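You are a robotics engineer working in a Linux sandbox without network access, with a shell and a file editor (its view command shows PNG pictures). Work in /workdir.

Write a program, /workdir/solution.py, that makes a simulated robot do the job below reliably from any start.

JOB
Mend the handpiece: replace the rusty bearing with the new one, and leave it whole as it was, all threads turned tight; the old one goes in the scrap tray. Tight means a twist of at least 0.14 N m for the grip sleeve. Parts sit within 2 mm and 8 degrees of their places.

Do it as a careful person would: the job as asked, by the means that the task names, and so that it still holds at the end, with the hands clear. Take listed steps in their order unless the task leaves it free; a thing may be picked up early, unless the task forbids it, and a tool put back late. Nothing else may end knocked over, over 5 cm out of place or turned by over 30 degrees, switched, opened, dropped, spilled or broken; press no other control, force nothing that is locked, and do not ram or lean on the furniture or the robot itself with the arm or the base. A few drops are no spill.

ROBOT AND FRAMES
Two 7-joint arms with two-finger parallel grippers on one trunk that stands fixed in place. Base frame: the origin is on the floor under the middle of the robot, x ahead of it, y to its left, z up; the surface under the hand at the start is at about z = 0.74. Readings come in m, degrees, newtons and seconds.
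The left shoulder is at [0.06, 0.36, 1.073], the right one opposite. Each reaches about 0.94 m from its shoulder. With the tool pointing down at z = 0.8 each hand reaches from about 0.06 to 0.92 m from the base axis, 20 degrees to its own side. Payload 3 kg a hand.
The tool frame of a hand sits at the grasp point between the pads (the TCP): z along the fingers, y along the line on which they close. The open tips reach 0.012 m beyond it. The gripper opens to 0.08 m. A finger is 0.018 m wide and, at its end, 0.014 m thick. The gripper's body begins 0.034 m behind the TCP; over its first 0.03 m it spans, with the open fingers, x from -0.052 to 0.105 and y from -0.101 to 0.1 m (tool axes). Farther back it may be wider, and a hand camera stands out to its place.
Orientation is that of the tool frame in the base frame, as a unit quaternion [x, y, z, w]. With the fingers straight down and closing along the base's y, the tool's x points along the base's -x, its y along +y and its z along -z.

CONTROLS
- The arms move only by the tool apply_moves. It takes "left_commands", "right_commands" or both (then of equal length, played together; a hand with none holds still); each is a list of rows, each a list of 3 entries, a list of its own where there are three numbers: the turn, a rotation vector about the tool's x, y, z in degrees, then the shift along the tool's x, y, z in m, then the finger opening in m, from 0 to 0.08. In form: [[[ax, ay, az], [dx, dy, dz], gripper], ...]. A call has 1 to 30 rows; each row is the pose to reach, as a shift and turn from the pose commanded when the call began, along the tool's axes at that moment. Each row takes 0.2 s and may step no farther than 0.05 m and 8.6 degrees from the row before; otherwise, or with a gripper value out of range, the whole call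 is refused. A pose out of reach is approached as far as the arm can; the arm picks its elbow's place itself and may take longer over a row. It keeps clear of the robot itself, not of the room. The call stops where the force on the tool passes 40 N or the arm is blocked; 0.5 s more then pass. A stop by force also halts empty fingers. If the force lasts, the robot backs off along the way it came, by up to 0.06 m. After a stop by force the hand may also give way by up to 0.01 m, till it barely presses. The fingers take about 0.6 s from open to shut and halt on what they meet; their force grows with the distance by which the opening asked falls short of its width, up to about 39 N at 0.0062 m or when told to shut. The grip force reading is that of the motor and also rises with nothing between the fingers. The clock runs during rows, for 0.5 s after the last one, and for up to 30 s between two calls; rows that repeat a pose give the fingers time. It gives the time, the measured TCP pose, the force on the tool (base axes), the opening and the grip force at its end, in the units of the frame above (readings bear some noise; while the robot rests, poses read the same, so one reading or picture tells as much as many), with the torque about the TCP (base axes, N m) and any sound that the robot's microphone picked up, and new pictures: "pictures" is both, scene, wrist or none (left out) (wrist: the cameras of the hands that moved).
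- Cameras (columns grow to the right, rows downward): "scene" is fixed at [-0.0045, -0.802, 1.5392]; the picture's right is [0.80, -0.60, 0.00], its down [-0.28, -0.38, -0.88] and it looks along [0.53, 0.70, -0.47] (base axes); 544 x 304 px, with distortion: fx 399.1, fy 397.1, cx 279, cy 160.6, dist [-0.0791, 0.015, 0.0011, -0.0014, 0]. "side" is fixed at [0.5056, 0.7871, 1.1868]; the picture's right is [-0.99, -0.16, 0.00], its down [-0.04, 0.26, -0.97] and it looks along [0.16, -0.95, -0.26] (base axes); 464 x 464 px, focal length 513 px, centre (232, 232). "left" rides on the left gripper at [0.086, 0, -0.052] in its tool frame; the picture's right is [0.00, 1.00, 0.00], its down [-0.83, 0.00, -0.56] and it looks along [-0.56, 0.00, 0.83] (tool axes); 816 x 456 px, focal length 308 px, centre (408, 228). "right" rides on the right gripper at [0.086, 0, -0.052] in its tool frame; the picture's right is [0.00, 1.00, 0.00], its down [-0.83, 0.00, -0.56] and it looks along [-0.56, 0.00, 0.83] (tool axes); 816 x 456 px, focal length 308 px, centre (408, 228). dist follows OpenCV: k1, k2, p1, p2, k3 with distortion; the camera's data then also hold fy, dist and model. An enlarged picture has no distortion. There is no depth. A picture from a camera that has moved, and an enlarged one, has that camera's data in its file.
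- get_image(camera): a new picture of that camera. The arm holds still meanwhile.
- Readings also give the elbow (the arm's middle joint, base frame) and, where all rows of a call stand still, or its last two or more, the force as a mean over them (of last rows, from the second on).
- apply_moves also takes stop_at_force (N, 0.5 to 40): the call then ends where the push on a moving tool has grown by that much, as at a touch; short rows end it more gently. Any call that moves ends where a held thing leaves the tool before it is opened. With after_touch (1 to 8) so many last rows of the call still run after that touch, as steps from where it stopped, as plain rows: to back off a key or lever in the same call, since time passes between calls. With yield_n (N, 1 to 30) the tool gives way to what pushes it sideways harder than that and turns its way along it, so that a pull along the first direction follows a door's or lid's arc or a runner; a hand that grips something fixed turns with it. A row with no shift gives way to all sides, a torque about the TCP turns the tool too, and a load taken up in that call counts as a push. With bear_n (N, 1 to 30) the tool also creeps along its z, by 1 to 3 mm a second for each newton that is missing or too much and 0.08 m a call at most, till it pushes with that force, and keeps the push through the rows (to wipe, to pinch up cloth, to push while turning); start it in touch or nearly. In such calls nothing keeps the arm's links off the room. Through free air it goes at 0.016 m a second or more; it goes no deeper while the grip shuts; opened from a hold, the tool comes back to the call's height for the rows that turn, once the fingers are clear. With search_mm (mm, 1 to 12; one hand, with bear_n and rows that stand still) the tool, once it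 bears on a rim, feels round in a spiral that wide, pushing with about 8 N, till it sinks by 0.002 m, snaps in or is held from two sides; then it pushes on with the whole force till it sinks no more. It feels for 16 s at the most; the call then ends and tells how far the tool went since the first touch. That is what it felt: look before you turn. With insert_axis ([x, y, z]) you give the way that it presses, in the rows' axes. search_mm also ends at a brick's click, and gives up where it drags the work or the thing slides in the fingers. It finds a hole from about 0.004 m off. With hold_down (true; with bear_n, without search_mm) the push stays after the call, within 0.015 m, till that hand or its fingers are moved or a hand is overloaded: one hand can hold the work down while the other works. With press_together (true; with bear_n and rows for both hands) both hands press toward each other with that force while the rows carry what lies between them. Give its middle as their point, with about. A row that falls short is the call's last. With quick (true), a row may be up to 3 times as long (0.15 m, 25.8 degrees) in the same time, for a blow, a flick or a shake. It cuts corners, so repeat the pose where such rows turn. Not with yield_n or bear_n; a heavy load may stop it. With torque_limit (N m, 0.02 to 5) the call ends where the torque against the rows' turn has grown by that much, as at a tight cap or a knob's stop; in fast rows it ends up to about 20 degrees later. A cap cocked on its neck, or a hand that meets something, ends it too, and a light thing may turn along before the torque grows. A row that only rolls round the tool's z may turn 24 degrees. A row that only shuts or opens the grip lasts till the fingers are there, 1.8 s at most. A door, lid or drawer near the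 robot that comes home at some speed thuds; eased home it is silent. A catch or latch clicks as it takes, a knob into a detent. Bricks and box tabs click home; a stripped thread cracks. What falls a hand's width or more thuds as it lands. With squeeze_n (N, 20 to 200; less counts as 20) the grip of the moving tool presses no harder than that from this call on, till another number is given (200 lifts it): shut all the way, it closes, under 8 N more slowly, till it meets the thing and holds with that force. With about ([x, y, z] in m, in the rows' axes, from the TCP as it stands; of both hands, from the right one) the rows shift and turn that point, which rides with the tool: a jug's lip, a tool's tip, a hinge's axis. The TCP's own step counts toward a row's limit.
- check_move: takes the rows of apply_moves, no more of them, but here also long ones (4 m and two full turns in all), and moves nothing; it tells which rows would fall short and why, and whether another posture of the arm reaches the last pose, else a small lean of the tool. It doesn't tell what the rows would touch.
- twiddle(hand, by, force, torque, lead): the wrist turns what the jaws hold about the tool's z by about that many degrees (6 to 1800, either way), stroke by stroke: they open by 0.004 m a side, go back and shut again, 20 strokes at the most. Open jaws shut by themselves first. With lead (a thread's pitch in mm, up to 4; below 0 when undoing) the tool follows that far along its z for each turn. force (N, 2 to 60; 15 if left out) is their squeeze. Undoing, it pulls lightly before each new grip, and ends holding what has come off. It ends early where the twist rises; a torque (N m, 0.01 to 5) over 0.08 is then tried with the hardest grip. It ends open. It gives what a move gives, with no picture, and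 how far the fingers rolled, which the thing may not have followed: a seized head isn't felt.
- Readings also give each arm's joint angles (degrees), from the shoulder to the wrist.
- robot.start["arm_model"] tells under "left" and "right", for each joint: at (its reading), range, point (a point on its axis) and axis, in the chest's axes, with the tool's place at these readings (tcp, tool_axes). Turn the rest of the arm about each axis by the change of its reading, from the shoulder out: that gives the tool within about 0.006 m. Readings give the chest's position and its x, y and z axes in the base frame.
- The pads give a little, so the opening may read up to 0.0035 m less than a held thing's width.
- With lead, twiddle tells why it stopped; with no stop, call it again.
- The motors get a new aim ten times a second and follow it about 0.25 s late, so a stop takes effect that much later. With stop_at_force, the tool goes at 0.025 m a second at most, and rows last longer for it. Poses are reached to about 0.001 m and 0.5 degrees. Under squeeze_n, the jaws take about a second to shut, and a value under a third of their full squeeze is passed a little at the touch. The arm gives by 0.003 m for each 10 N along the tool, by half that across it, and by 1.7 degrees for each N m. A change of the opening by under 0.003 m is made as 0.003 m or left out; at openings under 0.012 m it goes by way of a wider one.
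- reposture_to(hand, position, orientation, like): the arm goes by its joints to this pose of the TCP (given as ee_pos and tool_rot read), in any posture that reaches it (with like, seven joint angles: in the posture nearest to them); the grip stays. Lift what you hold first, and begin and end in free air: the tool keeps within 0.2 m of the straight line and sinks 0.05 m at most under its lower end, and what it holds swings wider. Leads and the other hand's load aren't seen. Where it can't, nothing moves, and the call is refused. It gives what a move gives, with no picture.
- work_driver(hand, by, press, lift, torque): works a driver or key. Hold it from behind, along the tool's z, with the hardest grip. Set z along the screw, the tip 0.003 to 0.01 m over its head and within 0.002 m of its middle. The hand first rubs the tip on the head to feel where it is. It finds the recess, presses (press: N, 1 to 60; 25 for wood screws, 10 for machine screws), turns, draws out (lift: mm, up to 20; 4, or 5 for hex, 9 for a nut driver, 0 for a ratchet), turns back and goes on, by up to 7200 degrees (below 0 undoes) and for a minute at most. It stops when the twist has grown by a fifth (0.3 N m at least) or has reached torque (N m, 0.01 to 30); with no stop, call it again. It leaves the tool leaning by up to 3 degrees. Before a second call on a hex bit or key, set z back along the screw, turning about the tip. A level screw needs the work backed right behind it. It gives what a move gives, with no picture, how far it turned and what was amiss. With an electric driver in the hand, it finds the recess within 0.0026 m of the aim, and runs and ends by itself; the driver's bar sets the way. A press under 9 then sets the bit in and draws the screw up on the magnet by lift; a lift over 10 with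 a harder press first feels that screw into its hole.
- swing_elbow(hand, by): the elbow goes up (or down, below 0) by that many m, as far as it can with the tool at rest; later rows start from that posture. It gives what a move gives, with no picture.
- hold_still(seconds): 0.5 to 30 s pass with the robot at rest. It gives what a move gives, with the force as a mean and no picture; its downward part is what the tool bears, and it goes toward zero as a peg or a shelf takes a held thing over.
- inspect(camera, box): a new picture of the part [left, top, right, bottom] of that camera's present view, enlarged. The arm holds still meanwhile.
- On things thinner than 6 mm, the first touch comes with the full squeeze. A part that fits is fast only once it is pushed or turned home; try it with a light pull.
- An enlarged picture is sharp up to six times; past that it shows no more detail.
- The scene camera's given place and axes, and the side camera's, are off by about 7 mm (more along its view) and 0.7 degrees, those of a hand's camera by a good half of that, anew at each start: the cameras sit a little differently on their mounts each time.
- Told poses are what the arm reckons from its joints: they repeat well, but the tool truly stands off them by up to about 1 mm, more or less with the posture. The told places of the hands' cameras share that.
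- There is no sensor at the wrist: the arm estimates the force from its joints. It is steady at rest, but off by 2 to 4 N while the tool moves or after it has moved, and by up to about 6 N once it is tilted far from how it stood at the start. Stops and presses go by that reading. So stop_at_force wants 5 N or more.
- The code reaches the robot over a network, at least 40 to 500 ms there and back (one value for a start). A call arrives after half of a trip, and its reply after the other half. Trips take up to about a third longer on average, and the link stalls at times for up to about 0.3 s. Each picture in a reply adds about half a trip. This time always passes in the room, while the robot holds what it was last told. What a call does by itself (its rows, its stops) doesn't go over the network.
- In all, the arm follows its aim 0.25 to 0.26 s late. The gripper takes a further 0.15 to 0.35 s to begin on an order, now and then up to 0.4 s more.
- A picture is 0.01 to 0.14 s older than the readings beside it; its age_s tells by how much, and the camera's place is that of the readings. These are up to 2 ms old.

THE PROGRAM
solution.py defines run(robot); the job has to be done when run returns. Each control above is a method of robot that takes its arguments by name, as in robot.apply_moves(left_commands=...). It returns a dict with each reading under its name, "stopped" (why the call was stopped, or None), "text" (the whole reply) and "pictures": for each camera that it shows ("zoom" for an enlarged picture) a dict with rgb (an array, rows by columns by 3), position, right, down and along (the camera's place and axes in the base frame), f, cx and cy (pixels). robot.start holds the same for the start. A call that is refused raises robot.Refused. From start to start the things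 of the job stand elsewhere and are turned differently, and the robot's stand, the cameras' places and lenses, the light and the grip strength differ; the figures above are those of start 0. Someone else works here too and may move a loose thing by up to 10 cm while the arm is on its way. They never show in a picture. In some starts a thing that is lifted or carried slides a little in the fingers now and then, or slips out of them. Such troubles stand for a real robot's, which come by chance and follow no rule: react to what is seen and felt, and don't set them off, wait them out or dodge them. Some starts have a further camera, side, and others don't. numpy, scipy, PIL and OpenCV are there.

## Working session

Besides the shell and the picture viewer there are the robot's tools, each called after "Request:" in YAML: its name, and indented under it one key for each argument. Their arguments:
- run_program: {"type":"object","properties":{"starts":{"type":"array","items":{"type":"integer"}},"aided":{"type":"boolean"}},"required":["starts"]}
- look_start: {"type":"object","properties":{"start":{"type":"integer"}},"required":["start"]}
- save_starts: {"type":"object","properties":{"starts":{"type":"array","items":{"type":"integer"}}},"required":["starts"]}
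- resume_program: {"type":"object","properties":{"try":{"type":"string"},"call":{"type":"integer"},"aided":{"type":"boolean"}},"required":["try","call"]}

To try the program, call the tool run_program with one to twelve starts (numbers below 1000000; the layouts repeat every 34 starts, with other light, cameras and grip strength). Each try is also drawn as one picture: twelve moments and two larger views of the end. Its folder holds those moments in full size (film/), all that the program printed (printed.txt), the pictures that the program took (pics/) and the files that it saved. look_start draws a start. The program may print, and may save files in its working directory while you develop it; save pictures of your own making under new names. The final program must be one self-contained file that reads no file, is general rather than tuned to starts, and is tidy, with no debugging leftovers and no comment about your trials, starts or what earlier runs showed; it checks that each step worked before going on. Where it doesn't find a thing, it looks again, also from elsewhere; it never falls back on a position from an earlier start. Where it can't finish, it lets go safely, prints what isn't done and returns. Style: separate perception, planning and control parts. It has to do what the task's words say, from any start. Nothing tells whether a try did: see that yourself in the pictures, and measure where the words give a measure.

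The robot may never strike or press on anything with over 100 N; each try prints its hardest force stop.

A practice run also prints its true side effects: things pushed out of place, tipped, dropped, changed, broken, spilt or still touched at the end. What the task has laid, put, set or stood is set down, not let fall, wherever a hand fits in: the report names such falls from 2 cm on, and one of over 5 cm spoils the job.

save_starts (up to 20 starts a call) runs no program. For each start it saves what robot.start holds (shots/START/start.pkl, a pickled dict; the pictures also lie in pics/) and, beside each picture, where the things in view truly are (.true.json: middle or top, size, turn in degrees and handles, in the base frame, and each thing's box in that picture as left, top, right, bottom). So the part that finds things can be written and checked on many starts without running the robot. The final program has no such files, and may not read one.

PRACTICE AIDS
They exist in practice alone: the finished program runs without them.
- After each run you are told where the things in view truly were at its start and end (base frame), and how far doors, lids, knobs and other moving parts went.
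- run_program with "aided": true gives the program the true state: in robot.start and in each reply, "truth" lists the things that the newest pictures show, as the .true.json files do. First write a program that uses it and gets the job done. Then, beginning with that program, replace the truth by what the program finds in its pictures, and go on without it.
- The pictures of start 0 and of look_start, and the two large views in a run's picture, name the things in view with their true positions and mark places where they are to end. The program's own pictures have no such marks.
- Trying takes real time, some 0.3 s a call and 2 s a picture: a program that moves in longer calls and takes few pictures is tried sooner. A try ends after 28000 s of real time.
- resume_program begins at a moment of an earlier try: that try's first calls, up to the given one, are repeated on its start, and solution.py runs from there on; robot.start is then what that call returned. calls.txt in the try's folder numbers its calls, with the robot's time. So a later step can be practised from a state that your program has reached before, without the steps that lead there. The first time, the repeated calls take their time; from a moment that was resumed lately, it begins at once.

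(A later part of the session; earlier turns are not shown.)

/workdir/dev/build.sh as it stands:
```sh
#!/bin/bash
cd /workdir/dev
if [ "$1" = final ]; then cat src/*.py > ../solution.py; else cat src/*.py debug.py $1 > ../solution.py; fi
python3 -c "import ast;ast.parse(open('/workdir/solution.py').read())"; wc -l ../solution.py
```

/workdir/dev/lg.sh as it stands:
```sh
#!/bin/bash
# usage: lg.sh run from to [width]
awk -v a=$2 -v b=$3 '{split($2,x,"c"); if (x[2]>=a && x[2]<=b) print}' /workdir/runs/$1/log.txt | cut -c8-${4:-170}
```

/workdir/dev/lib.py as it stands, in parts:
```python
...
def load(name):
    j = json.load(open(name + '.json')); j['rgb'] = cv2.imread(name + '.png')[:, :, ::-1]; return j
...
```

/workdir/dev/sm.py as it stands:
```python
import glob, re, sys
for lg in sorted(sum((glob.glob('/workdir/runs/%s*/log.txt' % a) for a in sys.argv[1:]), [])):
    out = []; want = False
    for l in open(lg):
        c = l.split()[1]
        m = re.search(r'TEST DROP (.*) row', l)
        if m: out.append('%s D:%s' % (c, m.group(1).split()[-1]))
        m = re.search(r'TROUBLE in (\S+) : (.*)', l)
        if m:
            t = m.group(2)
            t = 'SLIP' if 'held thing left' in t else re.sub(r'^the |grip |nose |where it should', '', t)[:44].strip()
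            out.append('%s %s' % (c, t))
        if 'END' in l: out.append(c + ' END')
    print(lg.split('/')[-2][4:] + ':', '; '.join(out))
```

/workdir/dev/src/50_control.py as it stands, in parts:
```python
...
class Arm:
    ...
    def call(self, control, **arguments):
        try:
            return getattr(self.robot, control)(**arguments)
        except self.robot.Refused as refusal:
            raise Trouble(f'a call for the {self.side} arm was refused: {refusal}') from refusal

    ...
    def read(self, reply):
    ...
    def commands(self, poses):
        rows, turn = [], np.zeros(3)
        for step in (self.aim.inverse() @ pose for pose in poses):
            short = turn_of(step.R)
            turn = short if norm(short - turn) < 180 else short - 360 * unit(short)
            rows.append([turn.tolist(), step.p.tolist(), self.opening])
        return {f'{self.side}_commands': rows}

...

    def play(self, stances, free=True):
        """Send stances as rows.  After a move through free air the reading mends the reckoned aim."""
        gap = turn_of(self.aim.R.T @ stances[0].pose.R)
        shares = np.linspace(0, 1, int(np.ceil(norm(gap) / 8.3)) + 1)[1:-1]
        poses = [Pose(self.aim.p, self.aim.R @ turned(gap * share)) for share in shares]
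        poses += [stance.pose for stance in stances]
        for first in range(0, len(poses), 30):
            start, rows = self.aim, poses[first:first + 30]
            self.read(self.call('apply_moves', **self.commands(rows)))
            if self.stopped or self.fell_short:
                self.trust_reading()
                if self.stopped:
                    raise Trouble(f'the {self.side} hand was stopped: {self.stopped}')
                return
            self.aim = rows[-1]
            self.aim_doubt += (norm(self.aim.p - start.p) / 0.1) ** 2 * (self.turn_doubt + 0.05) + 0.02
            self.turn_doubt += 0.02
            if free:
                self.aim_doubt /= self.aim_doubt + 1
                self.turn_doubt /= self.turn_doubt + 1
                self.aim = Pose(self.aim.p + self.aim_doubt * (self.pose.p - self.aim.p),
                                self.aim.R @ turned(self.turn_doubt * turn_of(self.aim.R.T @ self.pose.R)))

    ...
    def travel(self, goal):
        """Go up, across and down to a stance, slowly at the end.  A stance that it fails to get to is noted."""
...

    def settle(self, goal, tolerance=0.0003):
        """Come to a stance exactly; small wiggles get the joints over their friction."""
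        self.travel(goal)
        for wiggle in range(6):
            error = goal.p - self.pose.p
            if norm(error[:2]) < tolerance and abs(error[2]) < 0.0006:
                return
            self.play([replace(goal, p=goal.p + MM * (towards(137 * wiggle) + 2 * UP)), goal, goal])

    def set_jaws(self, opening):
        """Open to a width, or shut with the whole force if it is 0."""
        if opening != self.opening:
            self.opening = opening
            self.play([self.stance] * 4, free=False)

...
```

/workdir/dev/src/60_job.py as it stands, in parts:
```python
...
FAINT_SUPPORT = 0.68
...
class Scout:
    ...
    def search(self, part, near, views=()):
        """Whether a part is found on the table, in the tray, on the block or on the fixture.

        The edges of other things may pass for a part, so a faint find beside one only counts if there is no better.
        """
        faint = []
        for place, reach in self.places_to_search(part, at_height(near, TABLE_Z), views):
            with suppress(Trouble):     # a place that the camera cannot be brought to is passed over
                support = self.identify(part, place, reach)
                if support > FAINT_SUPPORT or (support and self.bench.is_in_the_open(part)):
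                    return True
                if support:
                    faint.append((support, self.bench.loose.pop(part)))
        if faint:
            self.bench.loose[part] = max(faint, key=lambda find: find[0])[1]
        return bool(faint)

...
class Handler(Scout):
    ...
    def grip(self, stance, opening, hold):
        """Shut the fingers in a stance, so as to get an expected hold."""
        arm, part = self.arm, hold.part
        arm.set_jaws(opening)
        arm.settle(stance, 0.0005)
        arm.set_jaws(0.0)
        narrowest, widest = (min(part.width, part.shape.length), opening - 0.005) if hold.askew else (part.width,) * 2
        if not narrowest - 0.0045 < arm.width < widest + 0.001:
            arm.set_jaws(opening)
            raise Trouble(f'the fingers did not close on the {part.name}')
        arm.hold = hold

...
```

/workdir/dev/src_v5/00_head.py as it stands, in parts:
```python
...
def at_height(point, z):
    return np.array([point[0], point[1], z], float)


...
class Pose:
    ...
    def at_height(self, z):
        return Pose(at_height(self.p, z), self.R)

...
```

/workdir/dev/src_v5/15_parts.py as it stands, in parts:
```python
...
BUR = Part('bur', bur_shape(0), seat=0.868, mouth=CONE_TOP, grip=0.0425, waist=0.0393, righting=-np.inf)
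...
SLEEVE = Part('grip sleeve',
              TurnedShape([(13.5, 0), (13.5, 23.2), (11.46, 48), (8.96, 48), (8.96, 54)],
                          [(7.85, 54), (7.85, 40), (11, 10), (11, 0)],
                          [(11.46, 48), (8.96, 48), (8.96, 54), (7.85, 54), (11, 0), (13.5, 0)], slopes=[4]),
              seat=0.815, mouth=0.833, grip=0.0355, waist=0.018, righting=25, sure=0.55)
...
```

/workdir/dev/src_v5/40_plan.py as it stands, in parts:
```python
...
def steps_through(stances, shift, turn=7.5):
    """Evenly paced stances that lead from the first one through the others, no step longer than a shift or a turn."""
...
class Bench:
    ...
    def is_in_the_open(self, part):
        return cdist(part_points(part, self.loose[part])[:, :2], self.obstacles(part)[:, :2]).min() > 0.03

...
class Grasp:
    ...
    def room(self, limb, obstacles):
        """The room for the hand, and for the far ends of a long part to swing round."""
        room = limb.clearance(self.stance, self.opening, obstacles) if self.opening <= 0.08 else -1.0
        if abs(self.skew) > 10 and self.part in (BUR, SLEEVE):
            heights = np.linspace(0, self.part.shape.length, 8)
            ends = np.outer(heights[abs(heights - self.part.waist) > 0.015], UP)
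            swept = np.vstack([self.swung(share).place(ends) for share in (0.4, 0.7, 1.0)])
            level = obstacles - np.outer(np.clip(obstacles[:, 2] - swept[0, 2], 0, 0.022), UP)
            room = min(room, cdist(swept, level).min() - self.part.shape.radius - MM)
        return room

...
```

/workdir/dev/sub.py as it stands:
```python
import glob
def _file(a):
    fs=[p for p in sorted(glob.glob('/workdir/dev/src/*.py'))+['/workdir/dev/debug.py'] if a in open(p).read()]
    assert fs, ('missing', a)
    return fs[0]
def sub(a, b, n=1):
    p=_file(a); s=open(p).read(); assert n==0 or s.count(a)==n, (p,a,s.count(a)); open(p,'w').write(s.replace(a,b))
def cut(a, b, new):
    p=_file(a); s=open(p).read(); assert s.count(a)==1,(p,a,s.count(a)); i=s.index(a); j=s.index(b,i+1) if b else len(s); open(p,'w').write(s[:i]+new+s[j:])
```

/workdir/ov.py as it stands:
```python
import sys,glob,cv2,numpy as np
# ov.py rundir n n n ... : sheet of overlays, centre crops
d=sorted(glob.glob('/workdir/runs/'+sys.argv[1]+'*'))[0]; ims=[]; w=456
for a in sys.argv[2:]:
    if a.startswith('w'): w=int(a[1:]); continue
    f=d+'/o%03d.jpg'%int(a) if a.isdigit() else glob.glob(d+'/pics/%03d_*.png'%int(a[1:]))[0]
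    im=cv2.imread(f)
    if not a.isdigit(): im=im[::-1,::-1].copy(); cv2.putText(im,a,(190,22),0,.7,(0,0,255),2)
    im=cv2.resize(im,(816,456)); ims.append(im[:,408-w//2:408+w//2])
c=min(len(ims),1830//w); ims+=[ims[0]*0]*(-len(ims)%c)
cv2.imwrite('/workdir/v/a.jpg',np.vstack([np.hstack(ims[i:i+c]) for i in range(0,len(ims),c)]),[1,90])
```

View /workdir/v/a.jpg

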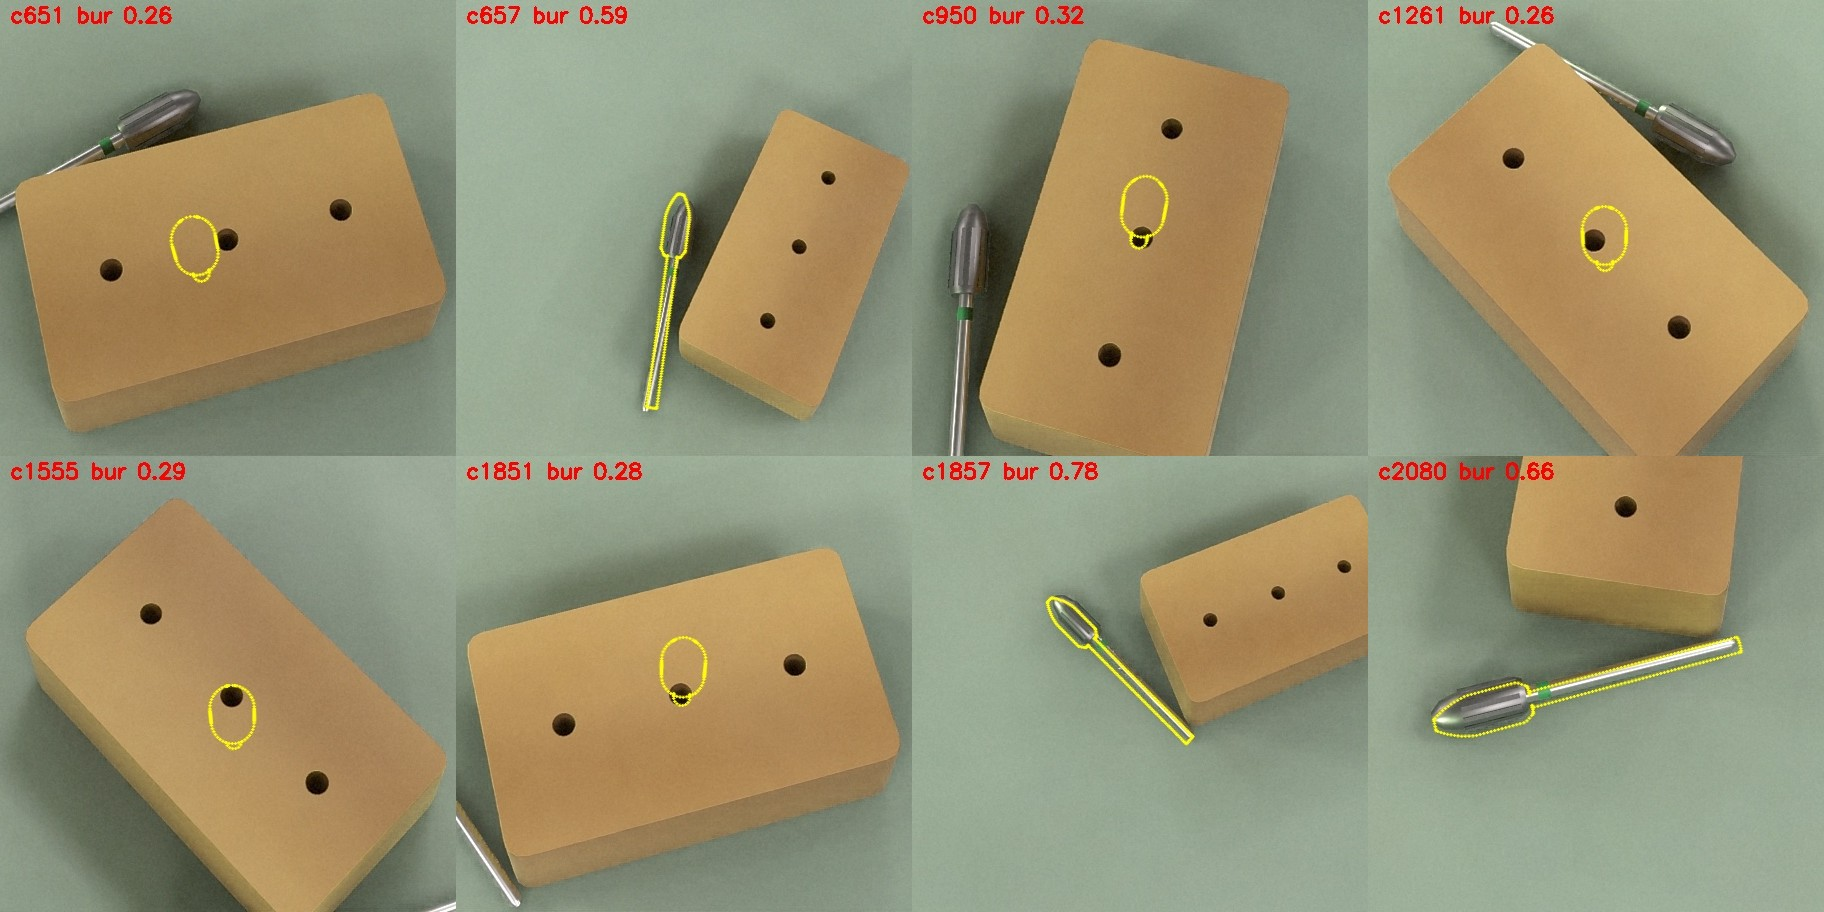

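```bash
cd /workdir && sed -n 2168,2197p runs/062_start125/calls.txt | tr '\n' ';'; echo; ls runs/062_start125/pics | grep png | tail -75 | tr '\n' ' ' | cut -c1-1500; ls runs/062_start125/film; cat dev/moved.py; awk '{c=substr($2,2)+0} c>=2177 && c<=2196' runs/062_start125/log.txt | cut -c1-200
```

```text
2168 4142.0 s check_move;2169 4143.6 s apply_moves;2170 4148.4 s apply_moves;2171 4151.0 s apply_moves;2172 4151.3 s get_image;2173 4151.8 s check_move;2174 4154.4 s apply_moves;2175 4157.2 s apply_moves;2176 4157.6 s inspect;2177 4158.2 s inspect;2178 4161.7 s apply_moves;2179 4164.8 s apply_moves;2180 4166.8 s apply_moves;2181 4168.8 s apply_moves;2182 4169.2 s check_move;2183 4169.6 s check_move;2184 4175.7 s apply_moves;2185 4177.9 s apply_moves;2186 4178.3 s get_image;2187 4180.9 s apply_moves;2188 4182.1 s apply_moves;2189 4183.3 s apply_moves;2190 4184.6 s apply_moves;2191 4185.8 s apply_moves;2192 4186.8 s apply_moves;2193 4188.6 s apply_moves;2194 4189.0 s check_move;2195 4190.7 s apply_moves;2196 4191.0 s inspect;2197 4191.6 s inspect;
756_zoom.png 757_zoom.png 760_zoom.png 763_zoom.png 764_zoom.png 767_zoom.png 770_zoom.png 773_zoom.png 776_zoom.png 779_zoom.png 782_zoom.png 785_zoom.png 788_zoom.png 791_zoom.png 792_zoom.png 795_zoom.png 799_zoom.png 802_zoom.png 805_zoom.png 808_zoom.png 811_zoom.png 814_zoom.png 817_zoom.png 820_zoom.png 823_zoom.png 827_zoom.png 830_zoom.png 834_zoom.png 839_zoom.png 842_zoom.png 845_zoom.png 848_zoom.png 851_zoom.png 854_zoom.png 857_zoom.png 860_zoom.png 863_zoom.png 868_zoom.png 871_zoom.png 874_zoom.png 877_zoom.png 880_zoom.png 883_zoom.png 889_left.png 892_left.png 895_left.png 900_left.png 903_zoom.png 906_zoom.png 907_zoom.png 910_zoom.png 913_zoom.png 916_zoom.png 919_zoom.png 920_zoom.png 923_zoom.png 926_zoom.png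 929_left.png 932_left.png 936_left.png 939_left.png 942_zoom.png 945_zoom.png 950_zoom.png 955_zoom.png 958_zoom.png 961_zoom.png 964_left.png 967_left.png 970_left.png 973_left.png 976_zoom.png 979_zoom.png 982_zoom.png 986_zoom.png 
00_0s.png
01_73s.png
02_152s.png
03_362s.png
04_698s.png
05_1124s.png
06_1536s.png
07_2100s.png
08_2865s.png
09_3344s.png
10_3910s.png
11_4459s.png
import pickle,glob,os,sys,re
for run in sys.argv[1:]:
    last={}; call={m.group(2):m.group(1) for m in re.finditer(r' c(\d+) +fit (o\d+)',open('/workdir/runs/%s/log.txt'%run).read())}
    for f in sorted(glob.glob('/workdir/runs/%s/o*.pkl'%run)):
        for n,t in pickle.load(open(f,'rb'))['truth'].items():
            if n in('bur block','scrap tray','leaflet') or 'block' in n:
                c=[round(x,3) for x in t['centre']]+[t.get('turn'),t.get('tilt')]
                if n not in last or max(abs(a-b) for a,b in zip(c[:3],last[n][:3]))>0.002: print(run,os.path.basename(f),'c'+str(call.get(os.path.basename(f)[:-4])),n,c); last[n]=c
4157.2 c2177      fit o313 bur sup 0.65 seen 1.00 at [0.7474 0.2981 0.7413] lean 86.8 err [-0.4  0.2  0.6] tilt 87
4166.8 c2180     grip  left p [0.7892 0.3192 0.7538] lag 0.2 w 0.0044 q3 -2 q7 34 tilt 8
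4168.8 c2181     check_hold  foot [44.5  0.  18.8] tilt -78.7 w 0.0044
4168.8 c2181  > set_down 
4168.8 c2183     spot_on_table  az 75 tilt 8 p [0.5491 0.0484 0.7534]
4177.9 c2185     check_hold  foot [44.5  0.  18.8] tilt -78.7 w 0.0044
4185.8 c2191     feel_down  False to 0.7519 p [0.5497 0.0489 0.7536] lag 2.1 w 0.0044
4190.7 c2196      fit o314 bur sup 0.68 seen 1.00 at [0.5618 0.0941 0.7412] lean 87.2 err [0.3 0.6 0.4] tilt 87
```

```bash
cd /workdir && ls runs/062_start125/pics | grep "^21[6-9]" | tr '\n' ' '; python3 ov.py 062_start125 w816 p2173 312 p2187 p2197 2>&1 | tail -1; python3 - <<'E'
import pickle
for n in (310,312,313,314,316,336):
    t=pickle.load(open('/workdir/runs/062_start125/o%03d.pkl'%n,'rb'))['truth']; print(n,t['bur block'])
E
```

```text
2160_zoom.json 2160_zoom.png 2163_zoom.json 2163_zoom.png 2166_left.json 2166_left.png 2169_left.json 2169_left.png 216_left.json 216_left.png 2172_left.json 2172_left.png 2177_left.json 2177_left.png 2180_zoom.json 2180_zoom.png 2183_zoom.json 2183_zoom.png 2188_zoom.json 2188_zoom.png 2191_zoom.json 2191_zoom.png 2196_zoom.json 2196_zoom.png IndexError: list index out of range
310 {'name': 'bur block', 'centre': [0.769, 0.268, 0.75], 'size': [0.06, 0.034, 0.02], 'yaw': -88.0, 'tilt': 0, 'foot_top_z': [0.74, 0.76]}
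312 {'name': 'bur block', 'centre': [0.769, 0.268, 0.75], 'size': [0.06, 0.034, 0.02], 'yaw': -88.0, 'tilt': 0, 'foot_top_z': [0.74, 0.76]}
313 {'name': 'bur block', 'centre': [0.769, 0.268, 0.75], 'size': [0.06, 0.034, 0.02], 'yaw': -88.0, 'tilt': 0, 'foot_top_z': [0.74, 0.76]}
314 {'name': 'bur block', 'centre': [0.821, 0.174, 0.75], 'size': [0.06, 0.034, 0.02], 'yaw': -94.0, 'tilt': 0, 'foot_top_z': [0.74, 0.76]}
316 {'name': 'bur block', 'centre': [0.821, 0.174, 0.75], 'size': [0.06, 0.034, 0.02], 'yaw': -94.0, 'tilt': 0, 'foot_top_z': [0.74, 0.76]}
336 {'name': 'bur block', 'centre': [0.821, 0.174, 0.75], 'size': [0.06, 0.034, 0.02], 'yaw': -94.0, 'tilt': 0, 'foot_top_z': [0.74, 0.76]}
```

```bash
cd /workdir && ls runs/062_start125/pics | grep "^2[12][0-9][0-9]_.*png" | sed -n '28,50p' | tr '\n' ' '; python3 - <<'E'
import json,glob
for f in sorted(glob.glob('/workdir/runs/062_start125/pics/2[12][0-9][0-9]_*.json')):
    j=json.load(open(f)); n=int(f.split('/')[-1][:4])
    if 2170<n<2245: print(n,f[-9:-5],j['position'],round(j['f']))
E
```

```text
2191_zoom.png 2196_zoom.png 2201_zoom.png 2204_right.png 2207_right.png 2210_right.png 2213_right.png 2218_zoom.png 2223_zoom.png 2226_zoom.png 2227_zoom.png 2231_zoom.png 2234_zoom.png 2235_zoom.png 2238_zoom.png 2241_zoom.png 2244_zoom.png 2249_left.png 2253_zoom.png 2254_zoom.png 2263_left.png 2273_zoom.png 2274_zoom.png 2172 left [0.6511, 0.0123, 1.1703] 308
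2177 left [0.6671, -0.1124, 1.1714] 308
2180 zoom [0.2597, 0.0338, 1.0155] 1103
2183 zoom [0.2408, 0.0741, 1.016] 1108
2188 zoom [0.424, -0.4886, 1.0176] 1098
2191 zoom [0.706, -0.2085, 1.017] 1098
2196 zoom [0.6888, 0.1548, 1.0154] 1221
2201 zoom [0.7234, -0.3588, 1.0177] 1191
2204 ight [0.4276, 0.1309, 1.1725] 308
2207 ight [0.4278, 0.0093, 1.1724] 308
2210 ight [0.55, 0.0093, 1.173] 308
2213 ight [0.5503, 0.1307, 1.1728] 308
2218 zoom [0.6734, -0.204, 1.017] 1094
2223 zoom [0.716, 0.2973, 1.0167] 1107
2226 zoom [0.7513, 0.3964, 1.0155] 1759
2227 zoom [0.7513, 0.3964, 1.0155] 1365
2231 zoom [0.696, 0.327, 1.0147] 1103
2234 zoom [0.7523, 0.3947, 1.0161] 1757
2235 zoom [0.7523, 0.3947, 1.0161] 1375
2238 zoom [0.259, 0.1285, 1.0157] 1103
2241 zoom [0.2556, 0.1609, 1.0154] 1107
2244 zoom [0.2629, 0.1015, 1.0151] 1103
```

```bash
cd /workdir && python3 ov.py 062_start125 w816 p2249 p2253 p2254 p2263 && echo ok
```

```text
ok
```

View /workdir/v/a.jpg

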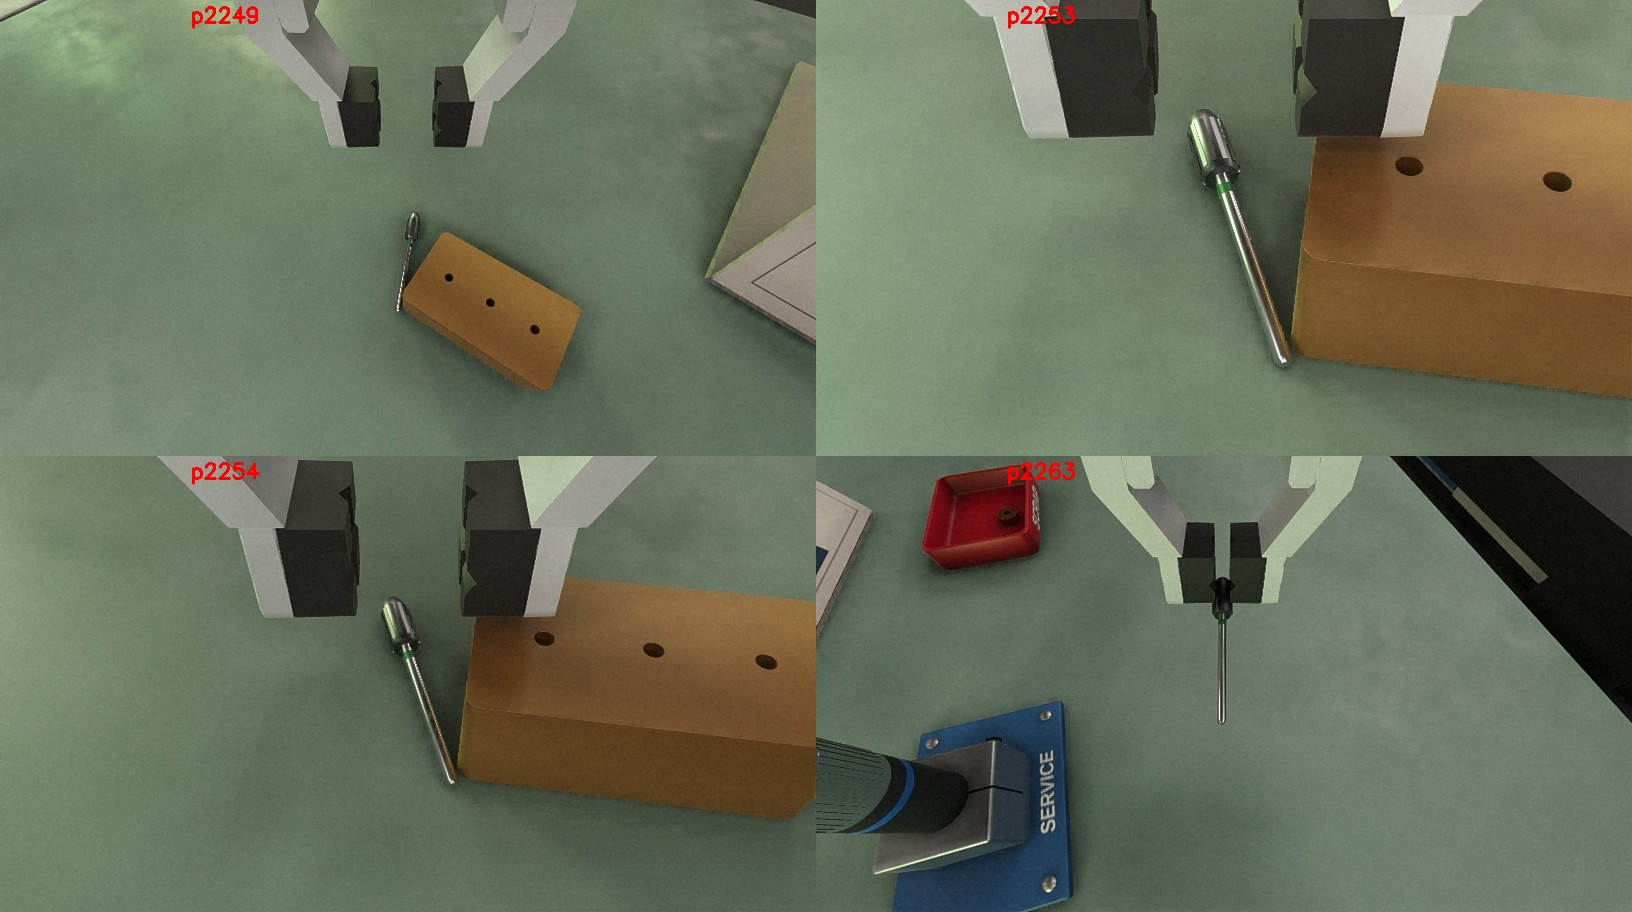

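```bash
cd /workdir && python3 - <<'E'
exec(open('dev/sub.py').read())
sub("        if abs(self.skew) > 10 and self.part in (BUR, SLEEVE):","        if abs(self.skew) > 2 and self.part in (BUR, SLEEVE):")
sub("                if support > FAINT_SUPPORT or (support and self.bench.is_in_the_open(part)):","                if support > FAINT_SUPPORT or (support and (part is BUR or self.bench.is_in_the_open(part))):")
sub('''        The edges of other things may pass for a part, so a faint find beside one only counts if there is no better.
''','''        The edges of other things may pass for a part, so a faint find beside one only counts if there is no better.
        The bur, though, is known by its green band.
''')
E
dev/lg.sh 062_start117 396 440 165; echo; dev/lg.sh 062_start117 505 545 165
```

```text
c400      fit o064 grip sleeve sup 0.71 seen 1.00 at [0.6678 0.3269 0.74  ] lean 0.0 err [ 0.8 -0.1  0. ] tilt 0
c401      fit o065 grip sleeve sup 0.50 seen 1.00 at [0.7074 0.327  0.7552] lean 94.3 err [ 13.5   1.  -13.8] tilt 0
c401      fit o066 grip sleeve sup 0.77 seen 1.00 at [0.6678 0.3269 0.74  ] lean 0.0 err [ 0.8 -0.1  0. ] tilt 0
c401      fit o067 grip sleeve sup 0.44 seen 1.00 at [0.7067 0.3282 0.7556] lean 95.2 err [ 12.8  -0.3 -13.8] tilt 0
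c401      fit o068 grip sleeve sup 0.48 seen 1.00 at [0.7061 0.3276 0.7565] lean 97.0 err [ 12.3  -0.6 -13.8] tilt 0
c404     grip  left p [0.668  0.3269 0.7757] lag 0.2 w 0.0241 q3 -6 q7 -10 tilt 0
c406       fit o069 grip sleeve sup 0.65 seen 0.82 at [0.6673 0.327  0.7647] lean 1.0 err [ 0.7  0.7 -0.3] tilt 0
c407       fit o070 grip sleeve sup 0.73 seen 0.78 at [0.6663 0.327  0.7657] lean 0.7 err [-0.5  0.8  0.7] tilt 0
c407     check_hold  foot [ 1.2 -0.  34.7] tilt -0.0 w 0.0241
c409      fit o071 grip sleeve sup 0.28 seen 0.83 at [0.79   0.2203 0.9293] lean 0.5 err [ 0.1  0.1 19.3] tilt 3
c410      fit o072 grip sleeve sup 0.33 seen 0.74 at [0.789  0.22   0.9204] lean 0.4 err [-0.9 -0.2 10.4] tilt 3
c410      fit o073 grip sleeve sup 0.36 seen 0.75 at [0.7834 0.221  0.9198] lean 5.4 err [-4.1  0.4  9.7] tilt 3
c410   TROUBLE in check_hold : the grip sleeve cannot be made out in the fingers
c410 > recover grip sleeve
c412      fit o074 grip sleeve sup 0.33 seen 0.69 at [0.7895 0.2205 0.9322] lean 0.4 err [-0.4  0.3 22.2] tilt 3
c413      fit o075 grip sleeve sup 0.33 seen 0.76 at [0.7906 0.2197 0.9184] lean 0.3 err [ 0.7 -0.4  8.4] tilt 3
c413      fit o076 grip sleeve sup 0.38 seen 0.75 at [0.7829 0.2212 0.9191] lean 5.5 err [-4.6  0.6  9. ] tilt 3
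c413   TROUBLE in check_hold : the grip sleeve cannot be made out in the fingers
c413  > release 
c415     spot_on_table  az 172 tilt -0 p [0.6692 0.3268 0.7747]

c513     feel_down  True to 0.8632 p [0.7899 0.2203 0.8635] lag 0.3 w 0.0241
c513    enter grip sleeve True
c513  > drive grip sleeve
c518     feel_down  False to 0.8502 p [0.7902 0.2201 0.8537] lag 5.5 w 0.0241
c519     ! ['fingers rolled: 1069.0', 'stopped: the twist at the wrist rose to the torque asked for']
c524      fit o091 grip sleeve sup 0.71 seen 1.00 at [0.7898 0.2203 0.8156] lean 0.2 err [-0.1  0.3  0.6] tilt 0
c524    is_home grip sleeve True off 0.1
c524 > fit nose cone
c524  > pick_up nose cone
c525     choose_grasp nose cone az 162 tilt 0 p [0.6534 0.222  0.754 ] skew 0 shift 0 off 0 hold -0 left room 56.9
c532      fit o092 nose cone sup 0.90 seen 1.00 at [0.6533 0.2222 0.74  ] lean 0.0 err [0.3 0.2 0.5] tilt 0
c533      ! ['stopped in row 4 (left hand): the force on the tool passed its limit at 40 N (the readings are from after the stop); the commanded pose is now t
c533    TROUBLE in grip : the left hand was stopped: stopped in row 4 (left hand): the force on the tool passed its limit at 40 N (the readings are from after
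c533 > recover nose cone
c533  > release 
c534  > find nose cone
c534   > search nose cone
c537       strays o093 ['[0.662 0.235] 26x21']
c540        fit o094 nose cone sup 0.49 seen 1.00 at [0.6667 0.2404 0.7514] lean 89.7 err [-7.1 -0.1 -1.5] tilt 0
c540        fit o095 nose cone sup 0.86 seen 1.00 at [0.6615 0.2354 0.74  ] lean 0.0 err [-0.5  1.4  0.5] tilt 0
c540        stands_out 0.94
c543        fit o096 nose cone sup 0.85 seen 1.00 at [0.6628 0.2355 0.74  ] lean 0.0 err [0.8 1.5 0.5] tilt 0
c543      identify nose cone 0.8522044898120873 at [0.6623 0.235  0.74  ]
c543 > fit nose cone
c543  > pick_up nose cone
c544     choose_grasp nose cone az 163 tilt 0 p [0.6628 0.2355 0.754 ] skew 0 shift 0 off 0 hold -0 left room 48.4
```

```bash
cd /workdir && python3 - <<'E'
exec(open('dev/sub.py').read())
sub("    def play(self, stances, free=True):","    def play(self, stances, free=True, **options):")
sub("            self.read(self.call('apply_moves', **self.commands(rows)))","            self.read(self.call('apply_moves', **self.commands(rows), **options))")
sub('''    def settle(self, goal, tolerance=0.0003):
''','''    def creep_to(self, goal):
        """Travel to a stance, and stop on the last of the way down if the fingers meet something."""
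        self.travel(goal.at_height(np.clip(self.aim.p[2], goal.p[2], goal.p[2] + 0.035)))
        self.play(steps_through([self.stance, goal], 0.004), stop_at_force=15)

    def settle(self, goal, tolerance=0.0003):
''')
sub('''        arm.set_jaws(opening)
        arm.settle(stance, 0.0005)
''','''        arm.set_jaws(opening)
        if part in self.bench.loose:
            arm.creep_to(stance)
        arm.settle(stance, 0.0005)
''')
E
dev/build.sh; python3 dev/undef.py
```

```text
2611 ../solution.py
undefined []
unused []
unknown attrs []
long lines []
```

Request:
run_program:
  starts: [117,131,132]
  aided: true

```text
start 117: the program ran to its end; ended at 1360 s after 630 calls; force stops 0; side effects: none; picture: runs/063_start117/film.png
truly, at the start (base frame, m): bearing middle [0.701, 0.123, 0.743], turned -135.0 degrees; grip sleeve middle [0.79, 0.22, 0.842], turned -90.0 degrees; nose cone middle [0.79, 0.22, 0.877], turned -90.0 degrees; grinding bur middle [0.79, 0.22, 0.892], turned -90.0 degrees; scrap tray top [0.86, 0.109, 0.744], turned 161.0 degrees
truly, at the end (base frame, m): bearing middle [0.79, 0.22, 0.829], turned -134.0 degrees; grip sleeve middle [0.79, 0.22, 0.842], turned -80.0 degrees; nose cone middle [0.79, 0.22, 0.877], turned -87.0 degrees; grinding bur middle [0.79, 0.22, 0.892], turned -90.0 degrees; rusty bearing middle [0.868, 0.115, 0.747], turned 141.0 degrees; scrap tray top [0.86, 0.108, 0.744], turned 161.0 degrees

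start 131: the program ran to its end; ended at 1063 s after 565 calls; force stops 0; side effects: none; picture: runs/063_start131/film.png
truly, at the start (base frame, m): bearing middle [0.787, 0.228, 0.743], turned 16.0 degrees; grip sleeve middle [0.74, 0.12, 0.842], turned -90.0 degrees; nose cone middle [0.74, 0.12, 0.877], turned -90.0 degrees; grinding bur middle [0.74, 0.12, 0.892], turned -90.0 degrees; scrap tray top [0.741, -0.092, 0.744], turned 175.0 degrees
truly, at the end (base frame, m): bearing middle [0.74, 0.12, 0.829], turned -41.0 degrees; grip sleeve middle [0.74, 0.12, 0.842], turned -89.0 degrees; nose cone middle [0.74, 0.12, 0.877], turned -91.0 degrees; grinding bur middle [0.74, 0.12, 0.892], turned -97.0 degrees; rusty bearing middle [0.75, -0.092, 0.747], turned -136.0 degrees; scrap tray top [0.741, -0.092, 0.744], turned 175.0 degrees

start 132: the program ran to its end; ended at 1123 s after 577 calls; force stops 0; side effects: none; picture: runs/063_start132/film.png
truly, at the start (base frame, m): bearing middle [0.673, 0.102, 0.743], turned 108.0 degrees; grip sleeve middle [0.74, 0.22, 0.842], turned -90.0 degrees; nose cone middle [0.74, 0.22, 0.877], turned -90.0 degrees; grinding bur middle [0.74, 0.22, 0.892], turned -90.0 degrees; scrap tray top [0.747, 0.0, 0.744], turned -171.0 degrees
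truly, at the end (base frame, m): bearing middle [0.74, 0.22, 0.829], turned 81.0 degrees; grip sleeve middle [0.74, 0.22, 0.842], turned -80.0 degrees; nose cone middle [0.74, 0.22, 0.877], turned -88.0 degrees; grinding bur middle [0.74, 0.22, 0.892], turned -91.0 degrees; rusty bearing middle [0.749, -0.001, 0.747], turned 161.0 degrees; scrap tray top [0.747, 0.0, 0.744], turned -171.0 degrees
```

```bash
cd /workdir; python3 dev/sm.py 063 | cut -c1-600; grep -h "!" runs/063*/log.txt | cut -c14- | sed 's/^[0-9 ]*//' | cut -c1-110 | sed 's/rolled: [-0-9.]*/rolled/' | sort | uniq -c | sort -rn | head -20
```

```text
start117: c118 sleeve cannot be made out in the fingers; c121 sleeve cannot be made out in the fingers; c630 END
start131: c565 END
start132: c577 END
      6 ! ['heard: snap']
      6 ! ['heard: pop']
      3 ! ['fingers rolled']
      3 ! ['fingers rolled', 'stopped: the twist at the wrist rose to the torque asked for']
      3 ! ['fingers rolled', 'stopped: it has come off its thread and is still held']
```

```bash
cd /workdir && dev/build.sh final && python3 dev/undef.py; wc -l solution.py; md5sum solution.py; grep -n "open(\|pickle\|truth\|imwrite\|np.save" solution.py | head
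```

```text
2452 ../solution.py
undefined []
unused []
unknown attrs []
long lines []
2452 solution.py
c4a467da0b50908fafacf3497dee0d59  solution.py
1160:    def is_in_the_open(self, part):
1927:                if support > FAINT_SUPPORT or (support and (part is BUR or self.bench.is_in_the_open(part))):
```

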